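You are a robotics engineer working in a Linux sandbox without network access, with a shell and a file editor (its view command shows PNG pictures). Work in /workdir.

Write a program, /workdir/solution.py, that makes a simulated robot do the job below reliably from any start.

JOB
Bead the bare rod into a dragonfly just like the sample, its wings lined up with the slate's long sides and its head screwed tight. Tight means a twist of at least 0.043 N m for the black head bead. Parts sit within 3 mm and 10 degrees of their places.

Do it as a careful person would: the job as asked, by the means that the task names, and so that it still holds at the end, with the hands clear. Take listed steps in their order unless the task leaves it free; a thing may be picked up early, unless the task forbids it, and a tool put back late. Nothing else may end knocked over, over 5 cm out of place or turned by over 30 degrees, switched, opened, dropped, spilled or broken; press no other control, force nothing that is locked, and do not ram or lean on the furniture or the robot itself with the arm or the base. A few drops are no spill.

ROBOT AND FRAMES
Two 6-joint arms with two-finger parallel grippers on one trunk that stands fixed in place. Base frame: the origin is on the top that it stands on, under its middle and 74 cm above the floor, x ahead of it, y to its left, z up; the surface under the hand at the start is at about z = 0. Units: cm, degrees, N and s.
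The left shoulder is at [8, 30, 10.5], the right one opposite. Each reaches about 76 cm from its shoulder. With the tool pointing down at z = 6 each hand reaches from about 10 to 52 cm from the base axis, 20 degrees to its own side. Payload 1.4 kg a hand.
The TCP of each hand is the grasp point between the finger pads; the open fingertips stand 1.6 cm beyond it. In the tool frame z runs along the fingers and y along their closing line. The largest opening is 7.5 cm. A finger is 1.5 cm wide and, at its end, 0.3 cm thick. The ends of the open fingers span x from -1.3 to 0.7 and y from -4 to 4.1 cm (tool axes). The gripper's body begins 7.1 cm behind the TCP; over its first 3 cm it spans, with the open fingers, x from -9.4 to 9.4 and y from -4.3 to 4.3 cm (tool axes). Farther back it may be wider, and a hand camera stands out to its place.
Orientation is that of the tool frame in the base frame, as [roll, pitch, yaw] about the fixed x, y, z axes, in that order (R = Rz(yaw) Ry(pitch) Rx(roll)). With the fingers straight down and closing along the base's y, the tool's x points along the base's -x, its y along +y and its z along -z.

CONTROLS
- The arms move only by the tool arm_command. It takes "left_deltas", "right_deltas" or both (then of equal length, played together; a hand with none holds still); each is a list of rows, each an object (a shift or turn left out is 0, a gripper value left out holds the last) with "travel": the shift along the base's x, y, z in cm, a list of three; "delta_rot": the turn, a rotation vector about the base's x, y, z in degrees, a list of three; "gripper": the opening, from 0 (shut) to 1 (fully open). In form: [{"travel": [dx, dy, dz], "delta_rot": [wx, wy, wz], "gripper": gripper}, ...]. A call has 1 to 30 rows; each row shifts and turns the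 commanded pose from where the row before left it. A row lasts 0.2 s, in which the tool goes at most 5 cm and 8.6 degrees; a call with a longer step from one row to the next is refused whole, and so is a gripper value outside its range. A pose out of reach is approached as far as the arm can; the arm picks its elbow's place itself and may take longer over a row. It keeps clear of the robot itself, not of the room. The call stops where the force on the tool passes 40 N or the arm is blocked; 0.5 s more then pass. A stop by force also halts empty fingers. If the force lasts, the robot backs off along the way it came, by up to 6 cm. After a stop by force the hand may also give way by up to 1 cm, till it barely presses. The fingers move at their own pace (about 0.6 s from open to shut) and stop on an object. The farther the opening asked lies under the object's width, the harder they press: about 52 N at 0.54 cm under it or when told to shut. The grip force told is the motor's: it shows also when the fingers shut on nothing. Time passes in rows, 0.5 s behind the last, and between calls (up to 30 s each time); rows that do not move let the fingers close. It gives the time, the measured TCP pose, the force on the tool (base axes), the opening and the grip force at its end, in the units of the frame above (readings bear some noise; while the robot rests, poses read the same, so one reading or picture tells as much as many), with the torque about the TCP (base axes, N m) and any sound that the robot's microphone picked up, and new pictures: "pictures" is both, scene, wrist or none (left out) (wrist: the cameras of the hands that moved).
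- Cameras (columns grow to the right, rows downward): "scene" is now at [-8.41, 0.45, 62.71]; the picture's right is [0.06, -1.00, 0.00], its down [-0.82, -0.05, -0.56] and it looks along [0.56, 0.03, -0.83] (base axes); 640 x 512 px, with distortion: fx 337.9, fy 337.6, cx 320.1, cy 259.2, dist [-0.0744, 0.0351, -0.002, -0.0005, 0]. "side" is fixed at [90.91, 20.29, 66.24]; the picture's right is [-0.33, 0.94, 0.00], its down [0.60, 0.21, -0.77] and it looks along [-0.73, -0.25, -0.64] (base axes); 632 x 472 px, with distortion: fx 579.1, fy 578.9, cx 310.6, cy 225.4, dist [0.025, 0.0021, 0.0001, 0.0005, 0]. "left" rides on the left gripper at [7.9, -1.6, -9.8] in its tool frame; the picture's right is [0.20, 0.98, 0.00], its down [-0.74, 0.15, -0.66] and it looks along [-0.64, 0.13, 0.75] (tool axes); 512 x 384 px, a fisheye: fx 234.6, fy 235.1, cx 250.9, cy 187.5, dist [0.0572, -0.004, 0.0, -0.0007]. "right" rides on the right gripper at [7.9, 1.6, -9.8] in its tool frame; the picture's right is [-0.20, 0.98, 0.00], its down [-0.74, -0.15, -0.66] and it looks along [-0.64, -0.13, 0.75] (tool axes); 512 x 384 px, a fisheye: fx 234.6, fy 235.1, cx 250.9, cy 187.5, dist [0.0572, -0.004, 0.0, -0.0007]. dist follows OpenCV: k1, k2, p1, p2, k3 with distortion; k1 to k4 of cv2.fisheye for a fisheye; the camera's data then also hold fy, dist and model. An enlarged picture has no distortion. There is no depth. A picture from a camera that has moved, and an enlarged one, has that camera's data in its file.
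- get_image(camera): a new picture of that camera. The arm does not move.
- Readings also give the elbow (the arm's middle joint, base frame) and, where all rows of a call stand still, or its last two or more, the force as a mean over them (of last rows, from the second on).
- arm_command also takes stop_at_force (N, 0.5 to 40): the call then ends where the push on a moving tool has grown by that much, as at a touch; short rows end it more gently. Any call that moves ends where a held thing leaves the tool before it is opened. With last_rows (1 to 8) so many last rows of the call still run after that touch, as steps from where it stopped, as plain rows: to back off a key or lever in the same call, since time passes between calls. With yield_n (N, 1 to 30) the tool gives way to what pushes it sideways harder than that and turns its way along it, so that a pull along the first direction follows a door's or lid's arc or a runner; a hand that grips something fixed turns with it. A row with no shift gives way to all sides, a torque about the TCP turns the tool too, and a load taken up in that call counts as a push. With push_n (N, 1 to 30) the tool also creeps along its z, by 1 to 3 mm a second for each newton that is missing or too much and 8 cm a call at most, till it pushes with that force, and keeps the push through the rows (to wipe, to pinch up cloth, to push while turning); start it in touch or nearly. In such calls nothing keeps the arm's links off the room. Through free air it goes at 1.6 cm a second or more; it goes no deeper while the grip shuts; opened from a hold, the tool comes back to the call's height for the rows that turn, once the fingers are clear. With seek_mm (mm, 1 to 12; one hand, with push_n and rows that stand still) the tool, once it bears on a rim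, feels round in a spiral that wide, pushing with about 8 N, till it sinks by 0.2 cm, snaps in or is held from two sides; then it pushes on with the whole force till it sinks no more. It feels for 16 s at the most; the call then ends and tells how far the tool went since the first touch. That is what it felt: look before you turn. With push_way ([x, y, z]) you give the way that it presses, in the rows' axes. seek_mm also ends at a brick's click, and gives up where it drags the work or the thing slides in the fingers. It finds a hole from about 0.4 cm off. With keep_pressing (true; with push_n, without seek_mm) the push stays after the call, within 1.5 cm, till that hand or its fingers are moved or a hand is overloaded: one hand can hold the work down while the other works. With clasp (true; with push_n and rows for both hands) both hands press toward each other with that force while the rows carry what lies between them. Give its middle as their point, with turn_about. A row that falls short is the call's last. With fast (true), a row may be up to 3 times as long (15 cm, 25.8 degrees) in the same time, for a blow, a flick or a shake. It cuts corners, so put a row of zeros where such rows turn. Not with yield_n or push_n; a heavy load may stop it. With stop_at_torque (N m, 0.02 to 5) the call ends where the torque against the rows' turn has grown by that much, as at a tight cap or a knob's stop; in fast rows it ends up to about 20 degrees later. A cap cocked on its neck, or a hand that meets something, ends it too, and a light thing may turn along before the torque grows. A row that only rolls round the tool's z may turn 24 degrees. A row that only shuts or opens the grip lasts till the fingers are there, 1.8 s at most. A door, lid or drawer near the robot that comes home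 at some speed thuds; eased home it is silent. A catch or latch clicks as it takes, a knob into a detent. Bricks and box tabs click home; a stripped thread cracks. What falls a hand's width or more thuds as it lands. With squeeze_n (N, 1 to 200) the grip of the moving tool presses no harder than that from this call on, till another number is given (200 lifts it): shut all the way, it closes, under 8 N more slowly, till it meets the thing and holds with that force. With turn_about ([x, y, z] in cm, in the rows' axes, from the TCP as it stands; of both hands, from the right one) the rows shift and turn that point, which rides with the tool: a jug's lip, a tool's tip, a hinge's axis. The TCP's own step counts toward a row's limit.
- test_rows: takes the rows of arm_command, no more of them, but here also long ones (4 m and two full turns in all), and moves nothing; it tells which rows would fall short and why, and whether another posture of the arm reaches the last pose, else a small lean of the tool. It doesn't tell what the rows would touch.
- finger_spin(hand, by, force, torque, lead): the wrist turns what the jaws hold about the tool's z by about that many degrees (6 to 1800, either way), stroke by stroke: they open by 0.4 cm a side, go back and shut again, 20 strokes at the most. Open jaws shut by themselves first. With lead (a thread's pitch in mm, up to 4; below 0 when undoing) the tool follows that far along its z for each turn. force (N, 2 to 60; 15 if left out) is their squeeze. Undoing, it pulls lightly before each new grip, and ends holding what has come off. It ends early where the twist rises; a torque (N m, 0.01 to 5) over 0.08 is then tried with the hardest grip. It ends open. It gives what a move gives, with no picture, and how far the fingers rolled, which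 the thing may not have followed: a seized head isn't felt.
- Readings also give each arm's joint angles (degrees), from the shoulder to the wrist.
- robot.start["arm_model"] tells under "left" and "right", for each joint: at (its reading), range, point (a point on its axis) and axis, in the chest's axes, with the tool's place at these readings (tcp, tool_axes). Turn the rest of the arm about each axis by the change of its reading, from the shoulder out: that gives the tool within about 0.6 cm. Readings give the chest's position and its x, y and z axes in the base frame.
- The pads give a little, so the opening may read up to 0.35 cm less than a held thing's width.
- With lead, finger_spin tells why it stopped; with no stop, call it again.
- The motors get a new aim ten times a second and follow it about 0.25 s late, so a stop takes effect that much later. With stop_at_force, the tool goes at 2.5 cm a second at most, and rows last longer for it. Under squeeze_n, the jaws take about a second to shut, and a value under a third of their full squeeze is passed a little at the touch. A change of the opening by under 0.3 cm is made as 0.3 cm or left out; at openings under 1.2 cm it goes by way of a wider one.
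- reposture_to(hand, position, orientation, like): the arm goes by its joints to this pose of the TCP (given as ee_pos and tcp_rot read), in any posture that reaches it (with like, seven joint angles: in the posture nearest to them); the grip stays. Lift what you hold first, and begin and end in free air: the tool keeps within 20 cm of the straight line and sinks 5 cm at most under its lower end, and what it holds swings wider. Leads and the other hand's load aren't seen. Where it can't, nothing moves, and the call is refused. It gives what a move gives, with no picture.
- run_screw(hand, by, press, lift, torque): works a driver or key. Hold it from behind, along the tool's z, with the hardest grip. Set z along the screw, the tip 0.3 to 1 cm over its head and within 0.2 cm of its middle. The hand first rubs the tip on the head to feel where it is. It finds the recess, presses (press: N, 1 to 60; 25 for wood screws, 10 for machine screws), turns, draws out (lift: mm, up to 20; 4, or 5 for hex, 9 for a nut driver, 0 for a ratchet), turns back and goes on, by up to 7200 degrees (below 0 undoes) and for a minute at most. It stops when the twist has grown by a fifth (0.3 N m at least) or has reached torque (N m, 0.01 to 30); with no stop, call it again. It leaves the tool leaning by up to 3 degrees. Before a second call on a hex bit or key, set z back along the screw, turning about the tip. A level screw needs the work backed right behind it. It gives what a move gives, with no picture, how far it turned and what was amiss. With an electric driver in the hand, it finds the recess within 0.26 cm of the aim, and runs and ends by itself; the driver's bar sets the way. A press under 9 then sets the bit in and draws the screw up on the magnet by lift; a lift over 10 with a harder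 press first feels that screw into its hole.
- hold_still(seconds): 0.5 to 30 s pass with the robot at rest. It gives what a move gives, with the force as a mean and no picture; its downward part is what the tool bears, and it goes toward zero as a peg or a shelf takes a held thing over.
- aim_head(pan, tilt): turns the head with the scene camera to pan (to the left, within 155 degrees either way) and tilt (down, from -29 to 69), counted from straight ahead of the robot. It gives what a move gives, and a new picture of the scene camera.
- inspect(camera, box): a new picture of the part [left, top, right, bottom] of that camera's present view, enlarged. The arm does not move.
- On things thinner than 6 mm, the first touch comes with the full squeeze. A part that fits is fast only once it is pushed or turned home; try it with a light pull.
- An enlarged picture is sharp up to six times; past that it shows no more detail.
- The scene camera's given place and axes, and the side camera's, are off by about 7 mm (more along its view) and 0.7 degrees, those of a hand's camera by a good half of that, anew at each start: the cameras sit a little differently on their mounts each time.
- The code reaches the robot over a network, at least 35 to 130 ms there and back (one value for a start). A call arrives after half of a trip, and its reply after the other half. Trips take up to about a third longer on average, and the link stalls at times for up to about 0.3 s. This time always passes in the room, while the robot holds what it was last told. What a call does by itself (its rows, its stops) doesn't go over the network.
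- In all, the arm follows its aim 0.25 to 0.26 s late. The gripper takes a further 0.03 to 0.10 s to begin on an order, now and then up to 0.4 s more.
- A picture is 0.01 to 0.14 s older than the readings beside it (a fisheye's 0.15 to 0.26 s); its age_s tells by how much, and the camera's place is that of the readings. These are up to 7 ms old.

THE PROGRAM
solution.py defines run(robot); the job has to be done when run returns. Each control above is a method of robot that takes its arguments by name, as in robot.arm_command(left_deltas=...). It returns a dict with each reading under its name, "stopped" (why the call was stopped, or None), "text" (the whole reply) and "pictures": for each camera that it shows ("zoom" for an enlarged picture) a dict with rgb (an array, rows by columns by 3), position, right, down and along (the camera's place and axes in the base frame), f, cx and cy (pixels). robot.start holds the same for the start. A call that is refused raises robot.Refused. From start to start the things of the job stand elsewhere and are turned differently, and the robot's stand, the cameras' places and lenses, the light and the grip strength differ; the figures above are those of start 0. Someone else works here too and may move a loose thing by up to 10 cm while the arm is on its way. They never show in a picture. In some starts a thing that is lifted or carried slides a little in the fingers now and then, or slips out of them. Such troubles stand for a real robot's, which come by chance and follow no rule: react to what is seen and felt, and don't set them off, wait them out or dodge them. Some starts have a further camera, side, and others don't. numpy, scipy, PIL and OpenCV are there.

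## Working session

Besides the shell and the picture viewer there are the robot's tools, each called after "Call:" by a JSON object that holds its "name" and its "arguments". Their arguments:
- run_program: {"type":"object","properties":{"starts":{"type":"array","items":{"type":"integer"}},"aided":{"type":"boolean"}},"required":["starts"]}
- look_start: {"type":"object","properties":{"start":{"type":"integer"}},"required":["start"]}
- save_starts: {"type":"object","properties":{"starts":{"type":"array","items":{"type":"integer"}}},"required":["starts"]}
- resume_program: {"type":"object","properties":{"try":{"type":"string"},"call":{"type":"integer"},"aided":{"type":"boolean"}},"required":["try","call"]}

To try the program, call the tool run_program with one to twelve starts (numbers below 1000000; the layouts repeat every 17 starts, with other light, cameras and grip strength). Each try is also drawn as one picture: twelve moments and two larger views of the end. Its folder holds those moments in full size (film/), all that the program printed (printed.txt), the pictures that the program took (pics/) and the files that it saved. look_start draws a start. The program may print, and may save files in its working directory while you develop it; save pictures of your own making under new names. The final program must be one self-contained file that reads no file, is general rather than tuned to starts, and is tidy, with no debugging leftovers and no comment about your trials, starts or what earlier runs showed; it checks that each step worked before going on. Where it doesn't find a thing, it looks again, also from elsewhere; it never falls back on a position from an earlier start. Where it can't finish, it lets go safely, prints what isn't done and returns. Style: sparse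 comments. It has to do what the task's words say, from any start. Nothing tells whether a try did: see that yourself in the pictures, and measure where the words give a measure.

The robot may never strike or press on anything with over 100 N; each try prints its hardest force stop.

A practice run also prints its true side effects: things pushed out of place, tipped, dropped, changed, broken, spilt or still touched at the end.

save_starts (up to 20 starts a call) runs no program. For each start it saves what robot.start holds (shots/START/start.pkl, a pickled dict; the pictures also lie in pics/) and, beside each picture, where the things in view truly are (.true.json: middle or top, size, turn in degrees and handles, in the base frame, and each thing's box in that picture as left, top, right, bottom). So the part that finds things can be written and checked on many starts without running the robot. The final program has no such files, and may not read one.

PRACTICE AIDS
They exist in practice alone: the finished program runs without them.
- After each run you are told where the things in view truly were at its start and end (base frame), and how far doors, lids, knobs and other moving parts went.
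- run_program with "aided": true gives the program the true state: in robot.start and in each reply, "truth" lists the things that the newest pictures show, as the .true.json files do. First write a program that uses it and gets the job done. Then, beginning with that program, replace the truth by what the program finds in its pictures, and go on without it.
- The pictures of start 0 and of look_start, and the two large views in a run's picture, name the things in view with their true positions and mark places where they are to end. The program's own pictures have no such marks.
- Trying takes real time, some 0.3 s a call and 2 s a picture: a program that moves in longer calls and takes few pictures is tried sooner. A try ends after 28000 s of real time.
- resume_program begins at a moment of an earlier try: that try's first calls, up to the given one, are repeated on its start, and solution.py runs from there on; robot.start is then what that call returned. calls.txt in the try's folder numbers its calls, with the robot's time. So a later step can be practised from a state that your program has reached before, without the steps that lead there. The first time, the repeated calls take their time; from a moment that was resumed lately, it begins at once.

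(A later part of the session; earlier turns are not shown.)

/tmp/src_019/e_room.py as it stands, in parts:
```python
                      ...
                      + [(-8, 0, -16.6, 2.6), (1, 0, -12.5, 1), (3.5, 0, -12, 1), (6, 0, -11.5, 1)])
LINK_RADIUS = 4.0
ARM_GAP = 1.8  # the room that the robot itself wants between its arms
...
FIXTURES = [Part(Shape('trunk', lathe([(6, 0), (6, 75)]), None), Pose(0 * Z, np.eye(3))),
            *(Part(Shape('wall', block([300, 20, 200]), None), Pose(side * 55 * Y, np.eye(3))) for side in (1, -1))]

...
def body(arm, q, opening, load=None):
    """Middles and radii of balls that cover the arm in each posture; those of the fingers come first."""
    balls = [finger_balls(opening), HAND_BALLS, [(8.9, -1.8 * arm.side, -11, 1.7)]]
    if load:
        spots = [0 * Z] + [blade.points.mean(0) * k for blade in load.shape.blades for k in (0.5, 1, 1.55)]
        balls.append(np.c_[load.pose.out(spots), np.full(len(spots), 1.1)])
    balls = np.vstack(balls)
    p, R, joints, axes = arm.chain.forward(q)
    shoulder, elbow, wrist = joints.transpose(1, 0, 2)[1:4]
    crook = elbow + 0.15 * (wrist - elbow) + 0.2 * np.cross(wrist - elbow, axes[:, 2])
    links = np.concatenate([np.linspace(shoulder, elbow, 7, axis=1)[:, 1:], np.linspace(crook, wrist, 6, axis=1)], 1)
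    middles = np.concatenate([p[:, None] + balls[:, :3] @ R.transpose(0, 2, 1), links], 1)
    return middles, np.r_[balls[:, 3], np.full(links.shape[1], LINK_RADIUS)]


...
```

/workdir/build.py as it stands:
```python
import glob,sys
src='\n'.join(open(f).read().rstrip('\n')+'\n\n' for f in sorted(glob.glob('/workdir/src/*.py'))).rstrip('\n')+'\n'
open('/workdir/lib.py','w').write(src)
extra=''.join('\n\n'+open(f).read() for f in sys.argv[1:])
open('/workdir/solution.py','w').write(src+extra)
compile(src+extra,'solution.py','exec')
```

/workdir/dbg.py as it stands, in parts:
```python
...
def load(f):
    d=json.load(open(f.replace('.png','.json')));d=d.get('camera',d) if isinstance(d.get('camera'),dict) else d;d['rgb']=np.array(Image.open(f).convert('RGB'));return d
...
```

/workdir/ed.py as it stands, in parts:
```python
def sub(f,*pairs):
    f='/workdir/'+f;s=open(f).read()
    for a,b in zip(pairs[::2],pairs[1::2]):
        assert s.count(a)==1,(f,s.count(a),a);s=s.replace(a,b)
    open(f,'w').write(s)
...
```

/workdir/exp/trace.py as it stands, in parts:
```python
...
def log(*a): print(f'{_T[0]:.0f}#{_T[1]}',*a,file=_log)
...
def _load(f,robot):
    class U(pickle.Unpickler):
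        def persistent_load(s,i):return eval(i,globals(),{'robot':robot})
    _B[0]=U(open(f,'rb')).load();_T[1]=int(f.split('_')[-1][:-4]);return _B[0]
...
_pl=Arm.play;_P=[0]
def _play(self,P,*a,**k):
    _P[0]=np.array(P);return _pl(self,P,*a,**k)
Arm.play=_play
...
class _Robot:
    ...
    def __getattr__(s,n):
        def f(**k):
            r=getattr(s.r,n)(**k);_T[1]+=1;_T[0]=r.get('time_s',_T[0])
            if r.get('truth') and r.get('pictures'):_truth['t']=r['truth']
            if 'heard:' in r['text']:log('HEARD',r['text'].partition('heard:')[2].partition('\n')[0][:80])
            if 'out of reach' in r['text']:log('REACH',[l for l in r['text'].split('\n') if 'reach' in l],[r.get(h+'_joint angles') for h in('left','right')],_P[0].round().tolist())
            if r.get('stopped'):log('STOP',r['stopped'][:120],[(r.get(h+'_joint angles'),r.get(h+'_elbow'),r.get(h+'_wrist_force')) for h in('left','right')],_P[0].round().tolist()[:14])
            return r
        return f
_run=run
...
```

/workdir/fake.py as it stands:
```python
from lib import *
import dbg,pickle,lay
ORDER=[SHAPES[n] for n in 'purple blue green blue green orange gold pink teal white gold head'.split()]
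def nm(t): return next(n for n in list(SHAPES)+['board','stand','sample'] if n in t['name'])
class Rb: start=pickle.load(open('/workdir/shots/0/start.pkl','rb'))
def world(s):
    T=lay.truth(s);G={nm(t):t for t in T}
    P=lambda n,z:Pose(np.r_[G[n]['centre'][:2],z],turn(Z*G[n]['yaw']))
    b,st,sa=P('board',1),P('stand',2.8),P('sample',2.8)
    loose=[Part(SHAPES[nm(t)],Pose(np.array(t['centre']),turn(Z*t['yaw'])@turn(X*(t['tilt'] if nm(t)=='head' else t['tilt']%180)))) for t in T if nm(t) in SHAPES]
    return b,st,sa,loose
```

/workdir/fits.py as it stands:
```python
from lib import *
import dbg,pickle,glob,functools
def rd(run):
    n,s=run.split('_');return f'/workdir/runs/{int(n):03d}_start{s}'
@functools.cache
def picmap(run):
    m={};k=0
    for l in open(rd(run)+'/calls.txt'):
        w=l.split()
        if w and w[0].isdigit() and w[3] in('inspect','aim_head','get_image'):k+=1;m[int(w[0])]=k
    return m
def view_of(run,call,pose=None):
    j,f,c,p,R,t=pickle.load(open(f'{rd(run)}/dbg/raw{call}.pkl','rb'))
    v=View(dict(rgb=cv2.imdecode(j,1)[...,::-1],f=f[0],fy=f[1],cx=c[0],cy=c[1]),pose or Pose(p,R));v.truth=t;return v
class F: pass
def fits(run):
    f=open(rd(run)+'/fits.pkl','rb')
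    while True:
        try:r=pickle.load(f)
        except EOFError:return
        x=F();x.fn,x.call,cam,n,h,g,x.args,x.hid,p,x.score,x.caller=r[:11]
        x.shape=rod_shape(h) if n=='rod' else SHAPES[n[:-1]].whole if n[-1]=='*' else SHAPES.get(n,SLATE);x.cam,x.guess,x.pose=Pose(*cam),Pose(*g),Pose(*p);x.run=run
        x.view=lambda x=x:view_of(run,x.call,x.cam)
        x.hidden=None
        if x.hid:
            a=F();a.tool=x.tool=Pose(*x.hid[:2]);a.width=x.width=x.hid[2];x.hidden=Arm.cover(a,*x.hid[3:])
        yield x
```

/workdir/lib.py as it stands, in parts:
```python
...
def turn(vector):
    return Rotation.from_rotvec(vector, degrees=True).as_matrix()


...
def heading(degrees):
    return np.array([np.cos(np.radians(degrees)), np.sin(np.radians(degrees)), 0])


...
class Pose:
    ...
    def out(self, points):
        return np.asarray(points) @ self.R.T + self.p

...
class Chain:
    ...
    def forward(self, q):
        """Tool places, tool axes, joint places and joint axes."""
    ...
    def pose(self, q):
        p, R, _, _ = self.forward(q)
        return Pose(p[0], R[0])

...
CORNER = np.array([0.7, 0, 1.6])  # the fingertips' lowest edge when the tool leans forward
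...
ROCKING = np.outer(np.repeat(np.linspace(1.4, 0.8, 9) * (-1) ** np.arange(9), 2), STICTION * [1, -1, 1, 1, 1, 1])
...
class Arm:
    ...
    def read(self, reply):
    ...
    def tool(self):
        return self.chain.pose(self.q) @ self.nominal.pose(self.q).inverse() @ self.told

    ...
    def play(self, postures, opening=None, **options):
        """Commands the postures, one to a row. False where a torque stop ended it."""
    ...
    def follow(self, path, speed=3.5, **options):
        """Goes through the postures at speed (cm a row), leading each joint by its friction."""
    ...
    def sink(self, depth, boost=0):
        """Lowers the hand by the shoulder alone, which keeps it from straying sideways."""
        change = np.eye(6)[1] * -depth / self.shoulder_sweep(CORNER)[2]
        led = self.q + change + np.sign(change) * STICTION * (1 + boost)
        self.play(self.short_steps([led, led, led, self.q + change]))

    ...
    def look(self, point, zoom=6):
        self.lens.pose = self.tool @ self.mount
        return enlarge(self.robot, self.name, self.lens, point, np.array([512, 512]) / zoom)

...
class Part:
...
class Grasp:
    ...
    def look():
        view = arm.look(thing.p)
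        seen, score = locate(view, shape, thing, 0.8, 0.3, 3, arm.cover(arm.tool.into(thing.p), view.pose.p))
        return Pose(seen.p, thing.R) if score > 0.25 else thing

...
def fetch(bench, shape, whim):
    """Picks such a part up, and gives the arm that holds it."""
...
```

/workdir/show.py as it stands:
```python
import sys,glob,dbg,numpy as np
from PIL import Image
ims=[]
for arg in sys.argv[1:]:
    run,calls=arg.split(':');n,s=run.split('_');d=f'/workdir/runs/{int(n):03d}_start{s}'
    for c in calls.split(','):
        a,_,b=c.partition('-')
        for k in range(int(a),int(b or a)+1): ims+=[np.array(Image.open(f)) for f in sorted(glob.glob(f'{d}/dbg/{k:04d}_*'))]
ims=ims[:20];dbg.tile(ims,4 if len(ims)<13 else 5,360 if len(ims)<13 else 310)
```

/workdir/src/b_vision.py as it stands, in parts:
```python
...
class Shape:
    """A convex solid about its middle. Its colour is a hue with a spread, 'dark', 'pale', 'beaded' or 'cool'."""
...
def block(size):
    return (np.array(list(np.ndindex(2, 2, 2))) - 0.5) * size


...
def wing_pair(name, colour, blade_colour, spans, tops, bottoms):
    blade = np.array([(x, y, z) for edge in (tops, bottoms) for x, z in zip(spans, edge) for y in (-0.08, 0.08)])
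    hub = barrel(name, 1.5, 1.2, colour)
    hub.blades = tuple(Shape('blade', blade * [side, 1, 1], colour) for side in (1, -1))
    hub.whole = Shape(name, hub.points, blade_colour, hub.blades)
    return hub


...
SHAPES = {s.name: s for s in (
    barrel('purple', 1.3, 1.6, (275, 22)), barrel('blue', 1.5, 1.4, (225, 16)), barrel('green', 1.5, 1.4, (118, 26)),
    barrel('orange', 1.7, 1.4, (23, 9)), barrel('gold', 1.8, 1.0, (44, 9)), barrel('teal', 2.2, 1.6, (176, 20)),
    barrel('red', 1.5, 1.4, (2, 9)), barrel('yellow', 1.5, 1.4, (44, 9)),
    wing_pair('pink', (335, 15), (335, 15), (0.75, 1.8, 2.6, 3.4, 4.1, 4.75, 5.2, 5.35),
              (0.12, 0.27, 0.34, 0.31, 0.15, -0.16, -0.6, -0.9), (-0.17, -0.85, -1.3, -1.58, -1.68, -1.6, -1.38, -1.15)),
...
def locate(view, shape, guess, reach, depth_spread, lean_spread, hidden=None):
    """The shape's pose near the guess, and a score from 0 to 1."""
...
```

```bash
cd /workdir && cat t23.py; cat mos.py; grep -v choose_grasp runs/021_start15/log.txt | grep -n -E "examine|close_in|!!|set_down|look_at_load" | cut -c1-330 | sed -n 9,60p; grep "choose_grasp  gold" runs/021_start15/log.txt
```

```text
from mos import *
from fits import *
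import fake,time
def allm():
    yield from mosaics()
    for r in ('19_0','19_5','19_8','19_12'): yield r,view_of(r,19),lay.truth(int(r[3:]))
if __name__=='__main__':
  for s,v,T in allm():
    t0=time.time();G={fake.nm(t):t for t in T};b=find_board(v);t1=time.time();st,sa=find_slates(v,b);off=(st.p-G['stand']['centre'])*[1,1,0]
    o,f=read_stack(v,sa)
    W=[]
    for p in stacked(sa,fake.ORDER):
        if p.shape.blades:
            pose,sc=wing_direction(v,p.shape,p.pose);W.append(f'{wrap(bearing(pose.R[:,0])-G["sample"]["yaw"],180):.1f}/{sc:.2f}')
    print(s,(b.p-off-G['board']['centre'])[:2],(sa.p-off-G['sample']['centre'])[:2],o==fake.ORDER,round(f,2),f'{t1-t0:.1f}',W)
from lib import *
import dbg,pickle,glob,lay
def mosaics():
    for f in sorted(glob.glob('/workdir/runs/*/mosaic.pkl')):
        s=int(f.split('start')[1].split('/')[0]);yield s,View(pickle.load(open(f,'rb'))[0]),lay.truth(s%17)
38:180#107 examine L gold[66.27  4.91  1.55]z[ 0. -0.  1.]x0s1.14 -> [66.37  4.53  1.32]z[ 0.01 -0.01  1.  ]x1 TRUE gold [36.6, 21.9, 0.8] y179.0 t90 | gold [66.3, 4.6, 1.5] y175.0 t0
43:202#118 close_in L gold [66.33  4.77  1.5 ]z[-0.  0.  1.]x1 [-0.7   0.14  1.36]z[ 0.68 -0.14 -0.72]x169 -> [66.58  4.39  1.44]z[-0.  0.  1.]x1 corner [66.48  4.44  1.21] miss [ 0.25 -0.34 -0.01] err [-0.  -0.4  1.7  0.7  0.4  1.8  1.   0.4 -0.3]
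44:210#121 look_at_load L !! the gold bead is not in the fingers
45:210#121 add_part  0 !! the gold bead is not in the fingers
49:247#144 examine L gold[66.08  4.62  1.55]z[0. 0. 1.]x0s1.14 -> [66.19  4.38  1.51]z[ 0.   -0.02  1.  ]x-0 TRUE gold [36.6, 21.9, 0.8] y179.0 t90 | gold [66.1, 4.3, 1.5] y-180.0 t0
54:283#159 close_in L gold [66.16  4.5   1.54]z[-0.  0.  1.]x-0 [-0.68  0.22  1.36]z[ 0.66 -0.21 -0.72]x162 -> [66.54  4.25  1.82]z[-0.  0.  1.]x-0 corner [66.5   3.97  1.9 ] miss [ 0.44 -0.56  0.64] err [-0.2 -0.4  1.6  0.7  0.3  1.9  0.9  0.3 -0.3]
55:291#162 look_at_load L !! the gold bead is not in the fingers
56:291#162 add_part  0.50 !! the gold bead is not in the fingers
60:325#185 examine L gold[66.08  4.58  1.55]z[0. 0. 1.]x0s1.14 -> [66.22  4.53  1.56]z[ 0.01 -0.01  1.  ]x0 TRUE gold [36.6, 21.9, 0.8] y179.0 t90 | gold [66.1, 4.3, 1.5] y-180.0 t0
65:348#195 close_in L gold [66.18  4.52  1.56]z[-0.  0.  1.]x1 [-0.68  0.19  1.36]z[ 0.67 -0.19 -0.72]x164 -> [66.53  4.27  1.69]z[-0.  0.  1.]x1 corner [66.95  4.17  1.89] miss [ 0.86 -0.37  0.61] err [-0.2 -0.4  1.5  0.8  0.4  2.   0.9  0.3 -0.3]
66:355#198 look_at_load L !! the gold bead is not in the fingers
67:355#198 add_part  1.00 !! the gold bead is not in the fingers
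71:394#221 examine L gold[65.31  4.65  1.59]z[0. 0. 1.]x-0s1.15 -> [65.34  4.5   1.52]z[0.01 0.   1.  ]x0 TRUE gold [36.6, 21.9, 0.8] y179.0 t90 | gold [65.4, 4.4, 1.5] y175.0 t0
73:403#226 close_in L gold [65.33  4.54  1.53]z[-0.  0.  1.]x0 [-0.76 -0.04  1.32]z[ 0.73  0.04 -0.68]x-177 -> [65.5   4.53  1.45]z[-0.  0.  1.]x0 corner [65.28  4.54  1.14] miss [ 0.02 -0.   -0.11] err [-0.3 -0.4  1.5  0.8  0.4  1.9  0.8  0.3 -0.3]
74:410#230 look_at_load L -> None gold[ 0.32 -0.01  1.52]z[-0.73  0.   -0.68]x-176s1.00 w1.68
75:416#232 look_at_load L -> None gold[0.29 0.06 1.54]z[-0.73  0.   -0.68]x-176s1.00 w1.68
31#28 choose_grasp  gold[66.27  4.91  1.55]z[ 0. -0.  1.]x0s1.14 -> G(1.2 l gold az-11 t44 sl0 w3.5) 
31#28 choose_grasp  gold[36.83 22.28  0.42]z[-0.03  1.   -0.  ]x2s0.77 -> G(12.4 l gold az-88 t35 sl0 w3.5) 
174#104 choose_grasp  gold[66.27  4.91  1.55]z[ 0. -0.  1.]x0s1.14 0 -> G(1.2 l gold az-11 t44 sl0 w3.5) 
240#141 choose_grasp  gold[66.08  4.62  1.55]z[0. 0. 1.]x0s1.14 0.50 -> G(0.4 l gold az-18 t44 sl0 w3.5) 
318#182 choose_grasp  gold[66.08  4.58  1.55]z[0. 0. 1.]x0s1.14 1.00 -> G(0.4 l gold az-16 t44 sl0 w3.5) 
385#218 choose_grasp  gold[65.31  4.65  1.59]z[0. 0. 1.]x-0s1.15 1.50 -> G(1.2 l gold az3 t47 sl0 w3.5) 
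```

```bash
cd /workdir && rm -f v/m.png; python show.py 21_15:107-118,144-159; grep -E "^(1[89]|2[0-9]|3[0-4])[0-9]#" runs/021_start15/log.txt | grep sink;  grep -v choose_grasp runs/021_start10/log.txt | sed -n 5,14p | cut -c1-330;  cat runs/021_start*/log.txt | grep sink_to | awk '{printf "%s %s %s %s %s; ", $3,$4,$5,$7,$8}'
```

```text
198#114 sink l 1.09 b-0.15 got 0.80 r65 sink_to
200#115 sink l 0.29 b0.00 got 0.15 r65 sink_to
201#116 sink l 0.14 b0.15 got -0.24 r65 sink_to
202#117 sink l 0.38 b0.30 got 0.11 r65 sink_to
279#155 sink l 0.97 b-0.15 got -0.44 r65 sink_to
280#156 sink l 1.41 b0.00 got 1.03 r65 sink_to
282#157 sink l 0.38 b0.15 got -0.05 r65 sink_to
283#158 sink l 0.43 b0.30 got -0.32 r65 sink_to
343#191 sink l 2.24 b-0.15 got 1.98 r65 sink_to
345#192 sink l 0.26 b0.00 got -0.03 r65 sink_to
346#193 sink l 0.29 b0.15 got -0.15 r65 sink_to
348#194 sink l 0.44 b0.30 got -0.34 r66 sink_to
44#31 examine L green[66.98  8.08  1.64]z[0. 0. 1.]x0s1.18 -> [67.56  7.    2.14]z[-0.   -0.01  1.  ]x-0 TRUE green [18.7, -12.1, 0.7] y9.0 t90 | green [67.6, 8.0, 1.7] y75.0 t0
70#40 sink l 0.31 b-0.15 got -0.99 r65 sink_to
71#41 sink l 1.30 b0.00 got 1.48 r65 sink_to
73#42 sink l -0.18 b-0.15 got -0.69 r65 sink_to
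74#43 sink l 0.51 b-0.30 got 0.03 r65 sink_to
74#44 close_in L green [67.01  8.05  1.64]z[0. 0. 1.]x0 [-0.71  0.05  1.16]z[ 0.69 -0.05 -0.72]x176 -> [67.13  8.21  1.13]z[0. 0. 1.]x0 corner [67.64  7.94  1.78] miss [ 0.72 -0.11  0.61] err [-0.7  0.7 -0.4 -1.3 -0.5 -0.3 -1.4 -0.   0.1]
81#47 look_at_load L !! the green bead is not in the fingers
81#47 add_part  0.00 !! the green bead is not in the fingers
93#62 survey [36.77  6.48  1.  ]z[0. 0. 1.]x0 [36.64  5.45  2.8 ]z[0. 0. 1.]x0 ['gr', 'he'] pink[19.9 10.4  2.8]t0s1.3 blue[29.2 15.6  1.6]t0s1.2 green[63.5  8.   1.6]t0s1.2 yellow[53.4  4.1  1.7]t0s1.2 blue[13.4  3.9  1.6]t0s1.2 orange[27.8  3.3  1.6]t0s1.2 gold[37.2 12.5  1.5]t0s1.2 red[21.4 -1.6  1.6]t0s1.2 teal[55.3 -5.3  1.
104#64 shows_threaded  L -> False TRUE slate [37.5, 5.5, 9.5] y0.0 t0 | green [18.7, -12.1, 0.7] y9.0 t90 | green [64.1, 7.9, 1.7] y140.0 t0 | pink [20.5, 10.5, 2.4] y0.0 t0 | white [20.5, 16.0, 3.5] y0.0 t0
l 0.31 b-0.15 -0.99 r65; l 1.30 b0.00 1.48 r65; l -0.18 b-0.15 -0.69 r65; l 0.51 b-0.30 0.03 r65; l 1.03 b-0.15 0.22 r61; l 0.81 b0.00 0.45 r61; l 0.36 b0.15 0.10 r61; l 0.26 b0.30 0.00 r61; r 1.16 b-0.15 1.05 r43; r 1.17 b-0.15 1.36 r29; r -0.19 b-0.30 -0.02 r29; r -0.17 b-0.15 -0.13 r29; r 0.85 b-0.15 1.12 r35; r -0.27 b-0.30 -0.03 r35; r -0.24 b-0.15 -0.35 r35; r 1.12 b-0.15 1.00 r41; r 0.13 b0.00 0.03 r41; r 0.61 b-0.15 0.55 r61; r 1.09 b-0.15 1.16 r31; r 0.94 b-0.15 1.07 r32; r -0.13 b-0.30 -0.21 r32; l 1.30 b-0.15 1.19 r44; l 0.75 b-0.15 0.72 r38; l 1.09 b-0.15 0.80 r65; l 0.29 b0.00 0.15 r65; l 0.14 b0.15 -0.24 r65; l 0.38 b0.30 0.11 r65; l 0.97 b-0.15 -0.44 r65; l 1.41 b0.00 1.03 r65; l 0.38 b0.15 -0.05 r65; l 0.43 b0.30 -0.32 r65; l 2.24 b-0.15 1.98 r65; l 0.26 b0.00 -0.03 r65; l 0.29 b0.15 -0.15 r65; l 0.44 b0.30 -0.34 r66; l 0.80 b-0.15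 0.84 r64; l 0.99 b-0.15 0.97 r46; l 0.82 b-0.15 1.04 r34; l -0.22 b-0.30 -0.35 r34; l 0.13 b-0.45 0.04 r34; l 0.62 b-0.15 0.05 r53; l 0.57 b0.00 0.13 r53; l 0.44 b0.15 0.08 r53; l 0.36 b0.30 0.36 r53; r 1.04 b-0.15 1.14 r31; l 1.20 b-0.15 1.09 r30; r 1.25 b-0.15 1.08 r31; r 0.17 b0.00 -0.00 r31; r 0.17 b0.15 0.21 r31; l 1.16 b-0.15 1.31 r37; l -0.16 b-0.30 -0.03 r37; l -0.13 b-0.15 -0.30 r37; l 0.18 b-0.30 0.09 r37; l 1.30 b-0.15 1.00 r46; l 0.30 b0.00 0.00 r46; l 0.30 b0.15 -0.00 r46; l 0.30 b0.30 0.00 r46; l 1.11 b-0.15 1.24 r18; l -0.13 b-0.30 -0.06 r18; 
```

View /workdir/v/m.png

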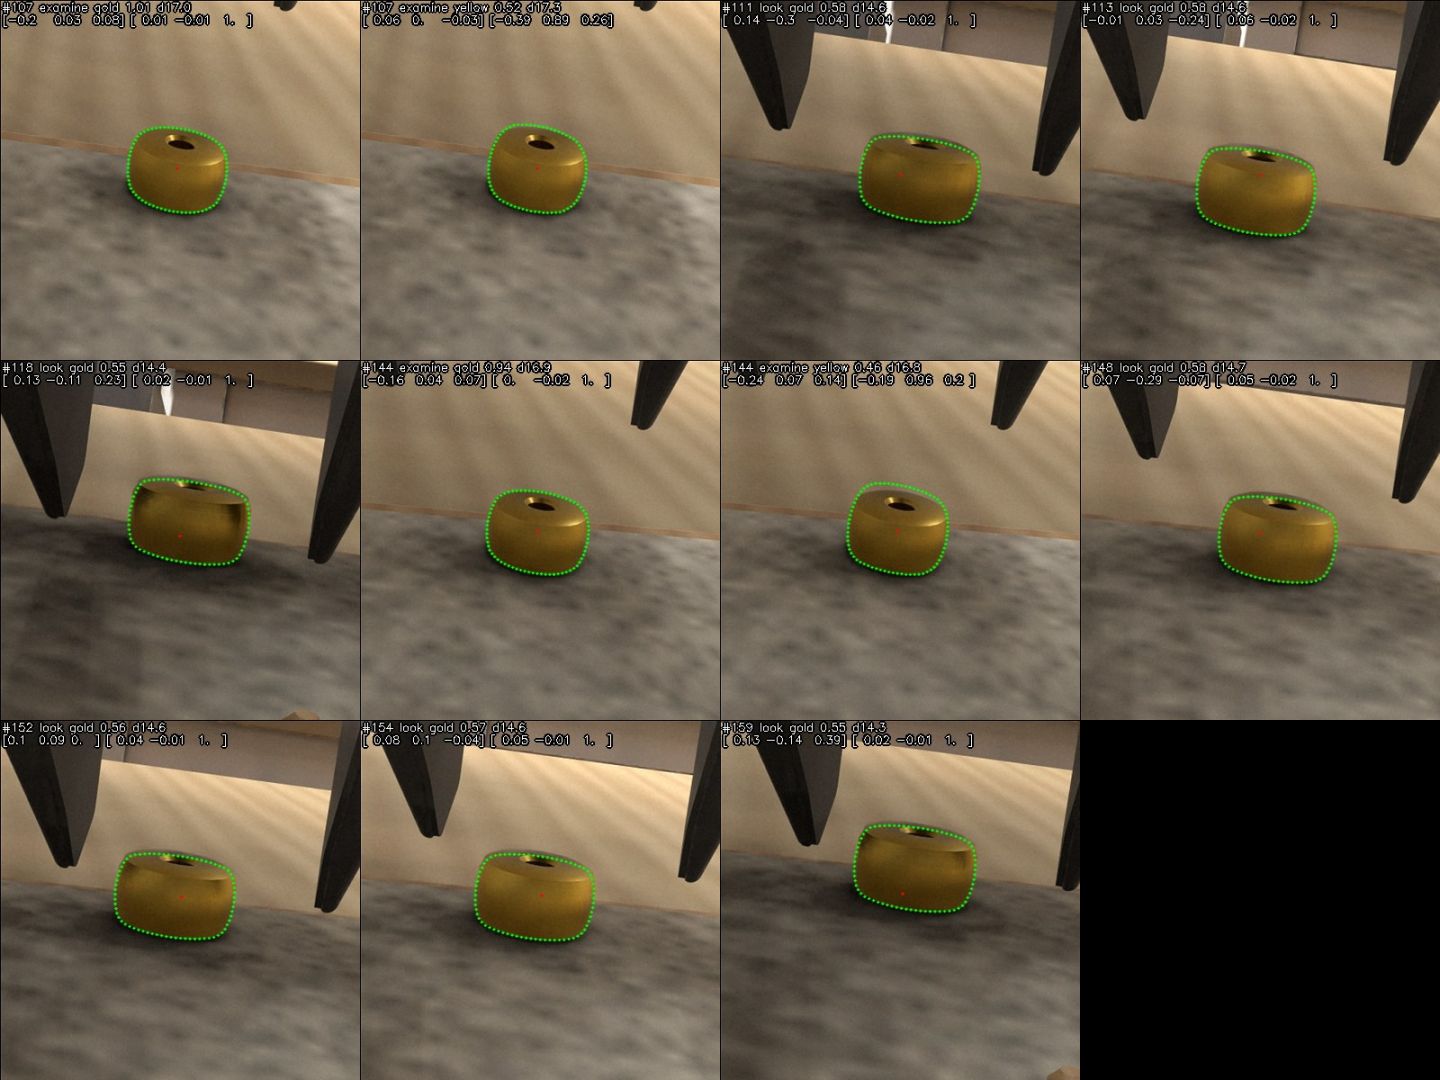

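```bash
cd /workdir && python - <<'E'
from ed import *
sub('src/e_room.py','LINK_RADIUS = 4.0','LINK_RADII = [4] * 5 + [6.5, 5.5] + [4] * 5  # the elbow is the thickest',
"""            *(Part(Shape('wall', block([300, 20, 200]), None), Pose(side * 55 * Y, np.eye(3))) for side in (1, -1))]""",
"""            *(Part(Shape('wall', block([20, 300, 200]), None), Pose((room + 10) * heading(way), turn(Z * way)))
              for way, room in ((90, 44), (-90, 44), (180, 25)))]""",
"np.full(links.shape[1], LINK_RADIUS)]","LINK_RADII]")
sub('src/b_vision.py','(275, 22)','(284, 29)','(225, 16)','(227, 17)','(118, 26)','(115, 26)','(176, 20)','(171, 24)',
"wing_pair('pink', (335, 15), (335, 15)","wing_pair('pink', (341, 19), (339, 18)")
sub('exp/trace.py','''    _P[0]=np.array(P);return _pl(self,P,*a,**k)''','''    _P[0]=np.array(P);a0=self.aim.copy()
    try:return _pl(self,P,*a,**k)
    finally:print(f'{_T[0]:.0f}#{_T[1]}',self.name[0],'/'.join(sys._getframe(i).f_code.co_name for i in(3,2,1)),'q',self.q,'q-aim',(self.q-self.aim).round(1),'c',self.tool.out(CORNER),'w',self.width,'f',self.force.round(),'dm',(self.told.p-self.nominal.pose(self.q).p).round(2),file=_mv)
_mv=open('moves.txt','w',buffering=1);np.set_printoptions(linewidth=200)''',
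'''            if 'heard:' in''','''            for l in r['text'].split('\\n'):
                if 'leant' in l or 'slid' in l or 'slip' in l or 'touch' in l:log('TEXT',l[:150])
            if 'heard:' in''')
E
cat > exp/r1.py <<'E'
def _run(robot):
    b=_load('/workdir/runs/021_start15/ck_104.pkl',robot)
    gl=Arm.glide
    def glide(s,*a,**k):
        if s.load: locate(s.look(s.tool.out(CORNER)),s.load.shape,s.tool@s.load.pose,1,.3,5)
        gl(s,*a,**k)
    Arm.glide=glide
    try:fetch(b,SHAPES['gold'],0)
    except Setback as e:print(e)
E
python build.py exp/trace.py exp/hard.py exp/r1.py
```

```text
(no output)
```

Call:
{"name": "resume_program", "arguments": {"try": "021_start15", "call": 104, "aided": true}}

```text
start 15: the program ran to its end; ended at 217 s after 21 calls; force stops 0; side effects: dfly gold is still touched; picture: runs/023_start15/film.png
truly, at the start (base frame, cm): slate rod stand middle [37.5, 5.5, 9.5], turned 0.0 degrees; purple bead middle [45.9, 8.8, 1.8], turned -9.0 degrees; blue bead middle [41.3, 19.7, 1.7], turned 14.0 degrees; green bead middle [18.5, -1.2, 1.7], turned -66.0 degrees; blue bead middle [26.6, -9.7, 0.7], turned 91.0 degrees; green bead middle [56.6, -9.4, 0.7], turned 75.0 degrees; orange bead middle [42.3, 14.7, 1.7], turned 94.0 degrees; gold spacer bead middle [36.6, 21.9, 0.8], turned 179.0 degrees; pink wing pair middle [18.8, 21.3, 1.2], turned -179.0 degrees; large teal bead middle [15.0, -6.8, 1.8], turned 138.0 degrees; white wing pair middle [20.5, 16.0, 3.5], turned 0.0 degrees; gold spacer bead middle [66.3, 4.6, 1.5], turned 175.0 degrees; black head bead middle [34.5, -14.9, 1.0], turned -68.0 degrees; sample dragonfly middle [54.0, 15.5, 10.2], turned 0.0 degrees; cream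 bead board middle [37.5, 6.5, 1.5], turned 0.0 degrees; yellow bead middle [54.0, 4.0, 1.7], turned 0.0 degrees
truly, at the end (base frame, cm): slate rod stand middle [37.5, 5.5, 9.5], turned 0.0 degrees; purple bead middle [37.5, 5.5, 3.6], turned -12.0 degrees; blue bead middle [41.3, 19.7, 1.7], turned 14.0 degrees; green bead middle [18.5, -1.2, 1.7], turned -66.0 degrees; blue bead middle [26.6, -9.7, 0.7], turned 91.0 degrees; green bead middle [56.6, -9.4, 0.7], turned 75.0 degrees; orange bead middle [42.3, 14.7, 1.7], turned 94.0 degrees; gold spacer bead middle [36.6, 21.9, 0.8], turned 179.0 degrees; pink wing pair middle [18.8, 21.3, 1.2], turned -179.0 degrees; large teal bead middle [37.5, 5.5, 5.2], turned -173.0 degrees; white wing pair middle [20.5, 16.0, 3.5], turned 0.0 degrees; gold spacer bead middle [64.9, 5.2, 6.2], turned 176.0 degrees; black head bead middle [34.5, -14.9, 1.0], turned -68.0 degrees; yellow bead middle [54.0, 4.0, 1.7], turned 0.0 degrees; sample dragonfly middle [54.0, 15.5, 10.2], turned 0.0 degrees; red bead middle [22.0, -1.5, 1.7], turned 0.0 degrees
time [216.9, 125] done 2
```

```bash
cd /workdir && cut -c1-250 runs/023_start15/log.txt; cat runs/023_start15/moves.txt
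```

```text
0#104 choose_grasp  gold[66.27  4.91  1.55]z[ 0. -0.  1.]x0s1.14 0 -> G(1.2 l gold az-11 t44 sl0 w3.5) 
180#107 examine L gold[66.27  4.91  1.55]z[ 0. -0.  1.]x0s1.14 -> [66.43  4.54  1.31]z[ 0.01 -0.02  1.  ]x1 TRUE gold [36.6, 21.9, 0.8] y179.0 t90 | gold [66.3, 4.6, 1.5] y175.0 t0
207#116 sink l 0.27 b-0.15 got -0.44 r65 sink_to
208#117 sink l 0.71 b0.00 got -0.17 r65 sink_to
210#118 sink l 0.88 b0.15 got 0.91 r65 sink_to
210#119 close_in L gold [66.37  4.82  1.48]z[-0.  0.  1.]x1 [-0.7   0.14  1.36]z[ 0.68 -0.14 -0.72]x169 -> [66.54  4.44  1.38]z[-0.  0.  1.]x1 corner [66.6   4.44  1.13] miss [ 0.33 -0.4  -0.07] err [-0.1 -0.4  1.6  0.8  0.4  1.8  1.   0.3 -0.3]
217#125 look_at_load L -> None gold[0.54 0.01 1.39]z[-0.7  -0.   -0.71]x163s1.00 w1.72
217#125 end
180#105 l travel/follow/_play q [25.1 55.6 43.1 36.  99.2  8.3] q-aim [ 0.  -0.  -0.1  0.1  0.  -0.1] c [64.8   5.54  4.84] w 3.66 f [ 1. -0. -0.] dm [0.01 0.04 0.01]
183#108 l glide/follow/_play q [25.2 62.3 35.9 34.5 99.2  8.3] q-aim [-0.1 -0.3 -0.2 -0.9  0.   0. ] c [66.78  4.65  3.03] w 3.66 f [ 4. -1.  1.] dm [-0.02 -0.03 -0.04]
187#109 l close_in/settle/_play q [25.2 62.6 37.6 34.1 99.1  8.3] q-aim [-0.1  0.1  0.6 -0.5 -0.1  0. ] c [66.33  4.83  1.67] w 3.66 f [-7.  4. -2.] dm [-0.02 -0.03  0.  ]
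191#110 l close_in/settle/_play q [25.3 62.7 36.2 35.1 99.3  8.4] q-aim [ 0.   0.2 -0.8  0.5  0.1  0.1] c [66.44  4.82  2.27] w 3.66 f [ 7. -2.  1.] dm [ 0.01  0.05 -0.01]
196#112 l close_in/settle/_play q [25.5 63.3 36.2 35.3 99.5  8.5] q-aim [-0.  -0.2  0.8  0.   0.1  0.1] c [66.21  4.72  1.59] w 3.66 f [-6.  3. -2.] dm [0.   0.05 0.01]
200#113 l close_in/settle/_play q [25.5 63.2 34.2 35.6 99.4  8.5] q-aim [-0.  -0.3 -1.2  0.3  0.   0.1] c [66.76  4.42  3.02] w 3.66 f [-8.  4. -2.] dm [0.02 0.03 0.04]
205#114 l close_in/settle/_play q [25.5 63.8 35.5 35.6 99.5  8.4] q-aim [-0.   0.3  0.1  0.3  0.1 -0. ] c [66.23  4.64  1.43] w 3.66 f [-2.  1. -2.] dm [-0.03 -0.01 -0.01]
207#116 l _sink/sink/_play q [25.5 63.9 34.6 35.8 99.5  8.4] q-aim [ 0.  -0.1 -0.9  0.2  0.   0. ] c [66.48  4.54  1.87] w 3.66 f [ 4. -2.  1.] dm [ 0.01 -0.02 -0.02]
208#117 l _sink/sink/_play q [25.5 64.2 34.  35.6 99.5  8.4] q-aim [ 0.  -0.3 -0.6 -0.2  0.   0. ] c [66.7   4.41  2.04] w 3.66 f [ 4. -2.  1.] dm [ 0.01 -0.04  0.02]
210#118 l _sink/sink/_play q [25.6 65.  34.1 35.3 99.5  8.4] q-aim [ 0.1 -0.   0.1 -0.3  0.   0. ] c [66.6   4.44  1.13] w 3.66 f [-2.  1. -2.] dm [-0.    0.06 -0.02]
212#120 l pick/grip/_play q [25.6 65.  34.1 35.4 99.5  8.4] q-aim [ 0.1 -0.   0.1 -0.2  0.   0. ] c [66.6   4.42  1.15] w 1.72 f [-2.  1.  0.] dm [0.03 0.03 0.03]
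214#122 l glide/follow/_play q [25.5 66.4 26.8 40.8 99.5  8.4] q-aim [-0.1  0.4 -1.9  1.   0.  -0. ] c [66.78  4.35  3.27] w 1.72 f [-0.  0.  1.] dm [ 0.01 -0.06  0.03]
217#124 l glide/follow/_play q [25.5 60.9 30.7 43.4 99.5  8.4] q-aim [-0.1  0.7 -0.1  0.4  0.1 -0. ] c [65.26  5.11  5.89] w 1.72 f [ 8. -4.  1.] dm [-0.02 -0.02 -0.06]
```

```bash
cd /workdir && cat > exp/far.py <<'E'
def run(robot):
    np.set_printoptions(precision=2,suppress=True,linewidth=200)
    a=Arm(robot,'right')
    def st(n):
        a.play([a.aim]*5)
        p,R,j,ax=a.nominal.forward(a.q);t=np.cross(ax[0],p[0]-j[0])@a.force/100+ax[0]@a.torque
        print(n,a.q[1:4],'q-aim',(a.q-a.aim)[1:4],'tau',t[1:4],a.tool.out(CORNER)[[0,2]])
    a.follow([np.array([0,50,40,35,90,0.]),np.array([0,62,28,35,90,0.])]);st('go')
    for d in(.3,.3,.3,-.5,.5):a.sink(d);st(f'sink{d}')
    e=np.eye(6)[1]
    for d in(.3,.3,.3,-.5,.5):
        q=a.q.copy();led=q+e*(d+np.sign(d)*1.3)
        a.play([*np.linspace(a.aim,led,8)[1:],led,led,*np.linspace(led,q+e*d,7)[1:]]);st(f'slow{d}')
    q=a.aim.copy()
    for k in range(4):a.play([q+e*.5,q+e*.5,q]);st('wig')
    for k in range(3):a.play([q-e*.5,q-e*.5,q]);st('wig-')
    for k in range(3):a.play([*(q+ROCKING),q]);st('rock')
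E
python build.py exp/far.py
```

```text
(no output)
```

Call:
{"name": "run_program", "arguments": {"starts": [15], "aided": true}}

```text
start 15: the program ran to its end; ended at 86 s after 42 calls; force stops 0; side effects: none; picture: runs/024_start15/film.png
truly, at the start (base frame, cm): slate rod stand middle [37.5, 5.5, 9.5], turned 0.0 degrees; purple bead middle [45.9, 8.8, 1.8], turned -9.0 degrees; blue bead middle [41.3, 19.7, 1.7], turned 14.0 degrees; green bead middle [18.5, -1.2, 1.7], turned -66.0 degrees; blue bead middle [26.6, -9.7, 0.7], turned 91.0 degrees; green bead middle [56.6, -9.4, 0.7], turned 75.0 degrees; orange bead middle [42.3, 14.7, 1.7], turned 94.0 degrees; gold spacer bead middle [36.6, 21.9, 0.8], turned 179.0 degrees; pink wing pair middle [18.8, 21.3, 1.2], turned -179.0 degrees; large teal bead middle [15.0, -6.8, 1.8], turned 138.0 degrees; white wing pair middle [20.5, 16.0, 3.5], turned 0.0 degrees; gold spacer bead middle [66.3, 4.6, 1.5], turned 175.0 degrees; black head bead middle [34.5, -14.9, 1.0], turned -68.0 degrees; sample dragonfly middle [54.0, 15.5, 10.2], turned 0.0 degrees; cream bead board middle [37.5, 6.5, 1.5], turned 0.0 degrees; yellow bead middle [54.0, 4.0, 1.7], turned 0.0 degrees
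truly, at the end (base frame, cm): slate rod stand middle [37.5, 5.5, 9.5], turned 0.0 degrees; purple bead middle [45.9, 8.8, 1.8], turned -9.0 degrees; blue bead middle [41.3, 19.7, 1.7], turned 14.0 degrees; green bead middle [18.5, -1.2, 1.7], turned -66.0 degrees; blue bead middle [26.6, -9.7, 0.7], turned 91.0 degrees; green bead middle [56.6, -9.4, 0.7], turned 75.0 degrees; orange bead middle [42.3, 14.7, 1.7], turned 94.0 degrees; gold spacer bead middle [36.6, 21.9, 0.8], turned 179.0 degrees; pink wing pair middle [18.8, 21.3, 1.2], turned -179.0 degrees; large teal bead middle [15.0, -6.8, 1.8], turned 138.0 degrees; white wing pair middle [20.5, 16.0, 3.5], turned 0.0 degrees; gold spacer bead middle [66.3, 4.6, 1.5], turned 175.0 degrees; black head bead middle [34.5, -14.9, 1.0], turned -68.0 degrees; sample dragonfly middle [54.0, 15.5, 10.2], turned 0.0 degrees; cream bead board middle [37.5, 6.5, 1.5], turned 0.0 degrees; yellow bead middle [54.0, 4.0, 1.7], turned 0.0 degrees
go [62.5 28.4 35.3] q-aim [ 0.81 -0.84  0.3 ] tau [-0.46 -1.12 -1.31] [73.7   9.08]
sink0.3 [62.6 29.7 34.9] q-aim [-0.16  1.3  -0.4 ] tau [2.12 2.82 2.65] [73.46  8.09]
sink0.3 [62.2 30.9 35. ] q-aim [-0.66  1.2   0.1 ] tau [5.05 6.42 5.75] [73.12  7.61]
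sink0.3 [64.  30.4 35.1] q-aim [ 1.54 -0.5   0.1 ] tau [-0.99 -1.95 -2.09] [73.16  5.98]
sink-0.5 [64.3 31.3 34.5] q-aim [ 0.74  0.9  -0.6 ] tau [-0.2  -1.32 -1.69] [73.09  5.1 ]
sink0.5 [64.8 31.5 34.2] q-aim [ 0.06  0.2  -0.3 ] tau [-0.6  -1.21 -1.28] [73.06  4.52]
slow0.3 [64.3 31.5 33.4] q-aim [-0.8  0.  -0.8] tau [0.42 1.06 1.19] [73.39  5.21]
slow0.3 [64.4 30.9 33. ] q-aim [-0.2 -0.6 -0.4] tau [1.01 1.57 1.54] [73.68  5.72]
slow0.3 [65.6 29.5 33.5] q-aim [ 0.9 -1.4  0.5] tau [ 0.51  0.01 -0.3 ] [73.8   5.24]
slow-0.5 [64.5 30.1 32.2] q-aim [-0.6  0.6 -1.3] tau [1.28 1.62 1.45] [74.21  6.53]
slow0.5 [65.4 29.4 32.4] q-aim [ 0.4 -0.7  0.2] tau [ 0.4   0.09 -0.12] [74.25  5.82]
wig [65.5 29.3 32.2] q-aim [ 0.5 -0.8  0. ] tau [-0.37 -0.68 -0.72] [74.35  5.91]
wig [64.4 30.3 32. ] q-aim [-0.6  0.2 -0.2] tau [2.75 3.82 3.58] [74.23  6.53]
wig [64.9 29.5 32. ] q-aim [-0.1 -0.6 -0.2] tau [1.27 1.63 1.49] [74.42  6.58]
wig [64.8 29.4 31.7] q-aim [-0.2 -0.7 -0.5] tau [0.59 1.14 1.22] [74.53  6.78]
wig- [66.1 29.9 32.1] q-aim [ 1.1 -0.2 -0.1] tau [-0.76 -1.64 -1.8 ] [74.17  4.78]
wig- [65.  29.7 31.9] q-aim [ 0.  -0.4 -0.3] tau [1.08 1.4  1.27] [74.34  6.2 ]
wig- [65.4 28.9 32.3] q-aim [ 0.4 -1.2  0.1] tau [-0.38 -0.65 -0.68] [74.42  6.26]
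rock [65.7 29.5 32.2] q-aim [ 0.7 -0.6  0. ] tau [-0.82 -1.37 -1.4 ] [74.27  5.51]
rock [64.6 30.  31.6] q-aim [-0.4 -0.1 -0.6] tau [1.4 1.7 1.5] [74.42  6.53]
rock [64.  29.1 31.7] q-aim [-1.  -1.  -0.5] tau [-0.42  0.2   0.54] [74.62  7.82]
```

```bash
cd /workdir && cat > exp/far.py <<'E'
def run(robot):
    np.set_printoptions(precision=2,suppress=True,linewidth=200)
    a=Arm(robot,'right')
    def st(n):
        print(n,a.q[1:4],'q-aim',(a.q-a.aim)[1:4],a.force[[0,2]],a.torque[1],a.tool.out(CORNER)[[0,2]])
    a.follow([np.array([0,50,40,35,90,0.]),np.array([0,62,28,35,90,0.])]);st('go')
    for k in range(3):a.play([a.aim]*4);st('still')
    a.read(robot.hold_still(seconds=1));st('hold')
    e=np.eye(6)
    for k in range(5):a.play([a.aim+e[0]*.01]*4);st('tiny')
    for k in range(4):a.play([a.aim+e[5]*.5]*4);st('roll')
    for k in range(4):a.play([a.aim+e[0]*1]*4);st('base')
    q=a.aim.copy()
    for d in(0,0,0,1,1.3,1.6,1.9,1):
        P=a.nominal.pose(q+e[1]*d)
        try:r=robot.reposture_to(hand='right',position=P.p.tolist(),orientation=Rotation.from_matrix(P.R).as_euler('xyz',degrees=True).tolist(),like=np.insert(q+e[1]*d,2,0).tolist())
        except robot.Refused as x:print(x);break
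        a.read(r);st(f'rep{d} {r["time_s"]}')
E
python build.py exp/far.py
```

```text
(no output)
```

Call:
{"name": "run_program", "arguments": {"starts": [15], "aided": true}}

```text
start 15: the program ran to its end; ended at 35 s after 26 calls; force stops 0; side effects: none; picture: runs/025_start15/film.png
truly, at the start (base frame, cm): slate rod stand middle [37.5, 5.5, 9.5], turned 0.0 degrees; purple bead middle [45.9, 8.8, 1.8], turned -9.0 degrees; blue bead middle [41.3, 19.7, 1.7], turned 14.0 degrees; green bead middle [18.5, -1.2, 1.7], turned -66.0 degrees; blue bead middle [26.6, -9.7, 0.7], turned 91.0 degrees; green bead middle [56.6, -9.4, 0.7], turned 75.0 degrees; orange bead middle [42.3, 14.7, 1.7], turned 94.0 degrees; gold spacer bead middle [36.6, 21.9, 0.8], turned 179.0 degrees; pink wing pair middle [18.8, 21.3, 1.2], turned -179.0 degrees; large teal bead middle [15.0, -6.8, 1.8], turned 138.0 degrees; white wing pair middle [20.5, 16.0, 3.5], turned 0.0 degrees; gold spacer bead middle [66.3, 4.6, 1.5], turned 175.0 degrees; black head bead middle [34.5, -14.9, 1.0], turned -68.0 degrees; sample dragonfly middle [54.0, 15.5, 10.2], turned 0.0 degrees; cream bead board middle [37.5, 6.5, 1.5], turned 0.0 degrees; yellow bead middle [54.0, 4.0, 1.7], turned 0.0 degrees
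truly, at the end (base frame, cm): slate rod stand middle [37.5, 5.5, 9.5], turned 0.0 degrees; purple bead middle [45.9, 8.8, 1.8], turned -9.0 degrees; blue bead middle [41.3, 19.7, 1.7], turned 14.0 degrees; green bead middle [18.5, -1.2, 1.7], turned -66.0 degrees; blue bead middle [26.6, -9.7, 0.7], turned 91.0 degrees; green bead middle [56.6, -9.4, 0.7], turned 75.0 degrees; orange bead middle [42.3, 14.7, 1.7], turned 94.0 degrees; gold spacer bead middle [36.6, 21.9, 0.8], turned 179.0 degrees; pink wing pair middle [18.8, 21.3, 1.2], turned -179.0 degrees; large teal bead middle [15.0, -6.8, 1.8], turned 138.0 degrees; white wing pair middle [20.5, 16.0, 3.5], turned 0.0 degrees; gold spacer bead middle [66.3, 4.6, 1.5], turned 175.0 degrees; black head bead middle [34.5, -14.9, 1.0], turned -68.0 degrees; sample dragonfly middle [54.0, 15.5, 10.2], turned 0.0 degrees; cream bead board middle [37.5, 6.5, 1.5], turned 0.0 degrees; yellow bead middle [54.0, 4.0, 1.7], turned 0.0 degrees
go [61.6 29.6 34.5] q-aim [-0.09  0.36 -0.5 ] [-7.8 -3. ] -0.05 [73.67  9.43]
still [62.5 28.4 35.3] q-aim [ 0.81 -0.84  0.3 ] [6.9 0.8] 0.05 [73.7   9.08]
still [62.5 28.4 35.3] q-aim [ 0.81 -0.84  0.3 ] [7.4 1.2] 0.05 [73.7   9.08]
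still [62.5 28.4 35.3] q-aim [ 0.81 -0.84  0.3 ] [6.3 1. ] 0.08 [73.69  9.07]
hold [62.5 28.5 35.3] q-aim [ 0.81 -0.74  0.3 ] [6.4 1.7] 0.06 [73.69  9.07]
tiny [62.5 28.5 35.3] q-aim [ 0.81 -0.74  0.3 ] [7.2 1.1] 0.1 [73.69  9.07]
tiny [62.5 28.5 35.3] q-aim [ 0.81 -0.74  0.3 ] [6.6 0.9] 0.1 [73.68  9.07]
tiny [62.1 29.2 34.9] q-aim [ 0.41 -0.04 -0.1 ] [-1.3 -2.2] 0.03 [73.62  9.03]
tiny [62.1 29.2 34.9] q-aim [ 0.41 -0.04 -0.1 ] [-2.6 -0.7] 0.02 [73.63  9.05]
tiny [62.1 29.2 34.9] q-aim [ 0.41 -0.04 -0.1 ] [-1.3 -0.8] 0.03 [73.63  9.07]
roll [61.5 29.5 34.5] q-aim [-0.19  0.26 -0.5 ] [-12.6  -3.9] -0.05 [73.73  9.65]
roll [62.2 28.1 35.2] q-aim [ 0.51 -1.14  0.2 ] [4.8 1.5] 0.08 [73.8   9.68]
roll [62.1 28.3 35.1] q-aim [ 0.41 -0.94  0.1 ] [ 3.4 -0.2] 0.07 [73.78  9.67]
roll [62.3 28.4 35.1] q-aim [ 0.61 -0.84  0.1 ] [4.4 1. ] 0.08 [73.73  9.31]
base [62.  29.5 34.2] q-aim [ 0.31  0.26 -0.8 ] [-4.5 -2.8] -0.03 [73.79  9.14]
base [61. 31. 35.] q-aim [-0.69  1.76  0.  ] [-26.8  -8.7] -0.08 [73.14  8.92]
base [61.8 30.2 35.5] q-aim [0.11 0.96 0.5 ] [-16.6  -4.9] 0.04 [73.1   8.44]
base [62.3 29.3 35.3] q-aim [0.61 0.06 0.3 ] [-5.2 -2.2] -0.01 [73.33  8.69]
rep0 29.4 [63.4 30.  35.7] q-aim [1.71 0.76 0.7 ] [10.2  0.4] 0.07 [72.93  6.73]
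rep0 30.2 [62.4 30.  34.5] q-aim [ 0.71  0.76 -0.5 ] [ 0.9 -1. ] -0.03 [73.42  8.31]
rep0 31.0 [62.4 30.  34.5] q-aim [ 0.71  0.76 -0.5 ] [ 0.9 -1. ] -0.03 [73.42  8.32]
rep1 31.8 [62.3 30.9 34.1] q-aim [ 0.61  1.66 -0.9 ] [-6.6 -1.5] -0.1 [73.31  7.8 ]
rep1.3 32.6 [62.1 30.6 33.8] q-aim [ 0.41  1.36 -1.2 ] [-6.4 -1.4] -0.08 [73.5   8.38]
rep1.6 33.4 [62.  29.7 34.3] q-aim [ 0.31  0.46 -0.7 ] [-6.9 -1.4] -0.07 [73.55  9.04]
rep1.9 34.2 [61.9 29.9 34.2] q-aim [ 0.21  0.66 -0.8 ] [-6.9 -0.5] -0.08 [73.53  8.93]
rep1 35.0 [61.6 30.  34.5] q-aim [-0.09  0.76 -0.5 ] [-20.6  -5. ] -0.1 [73.44  9.22]
```

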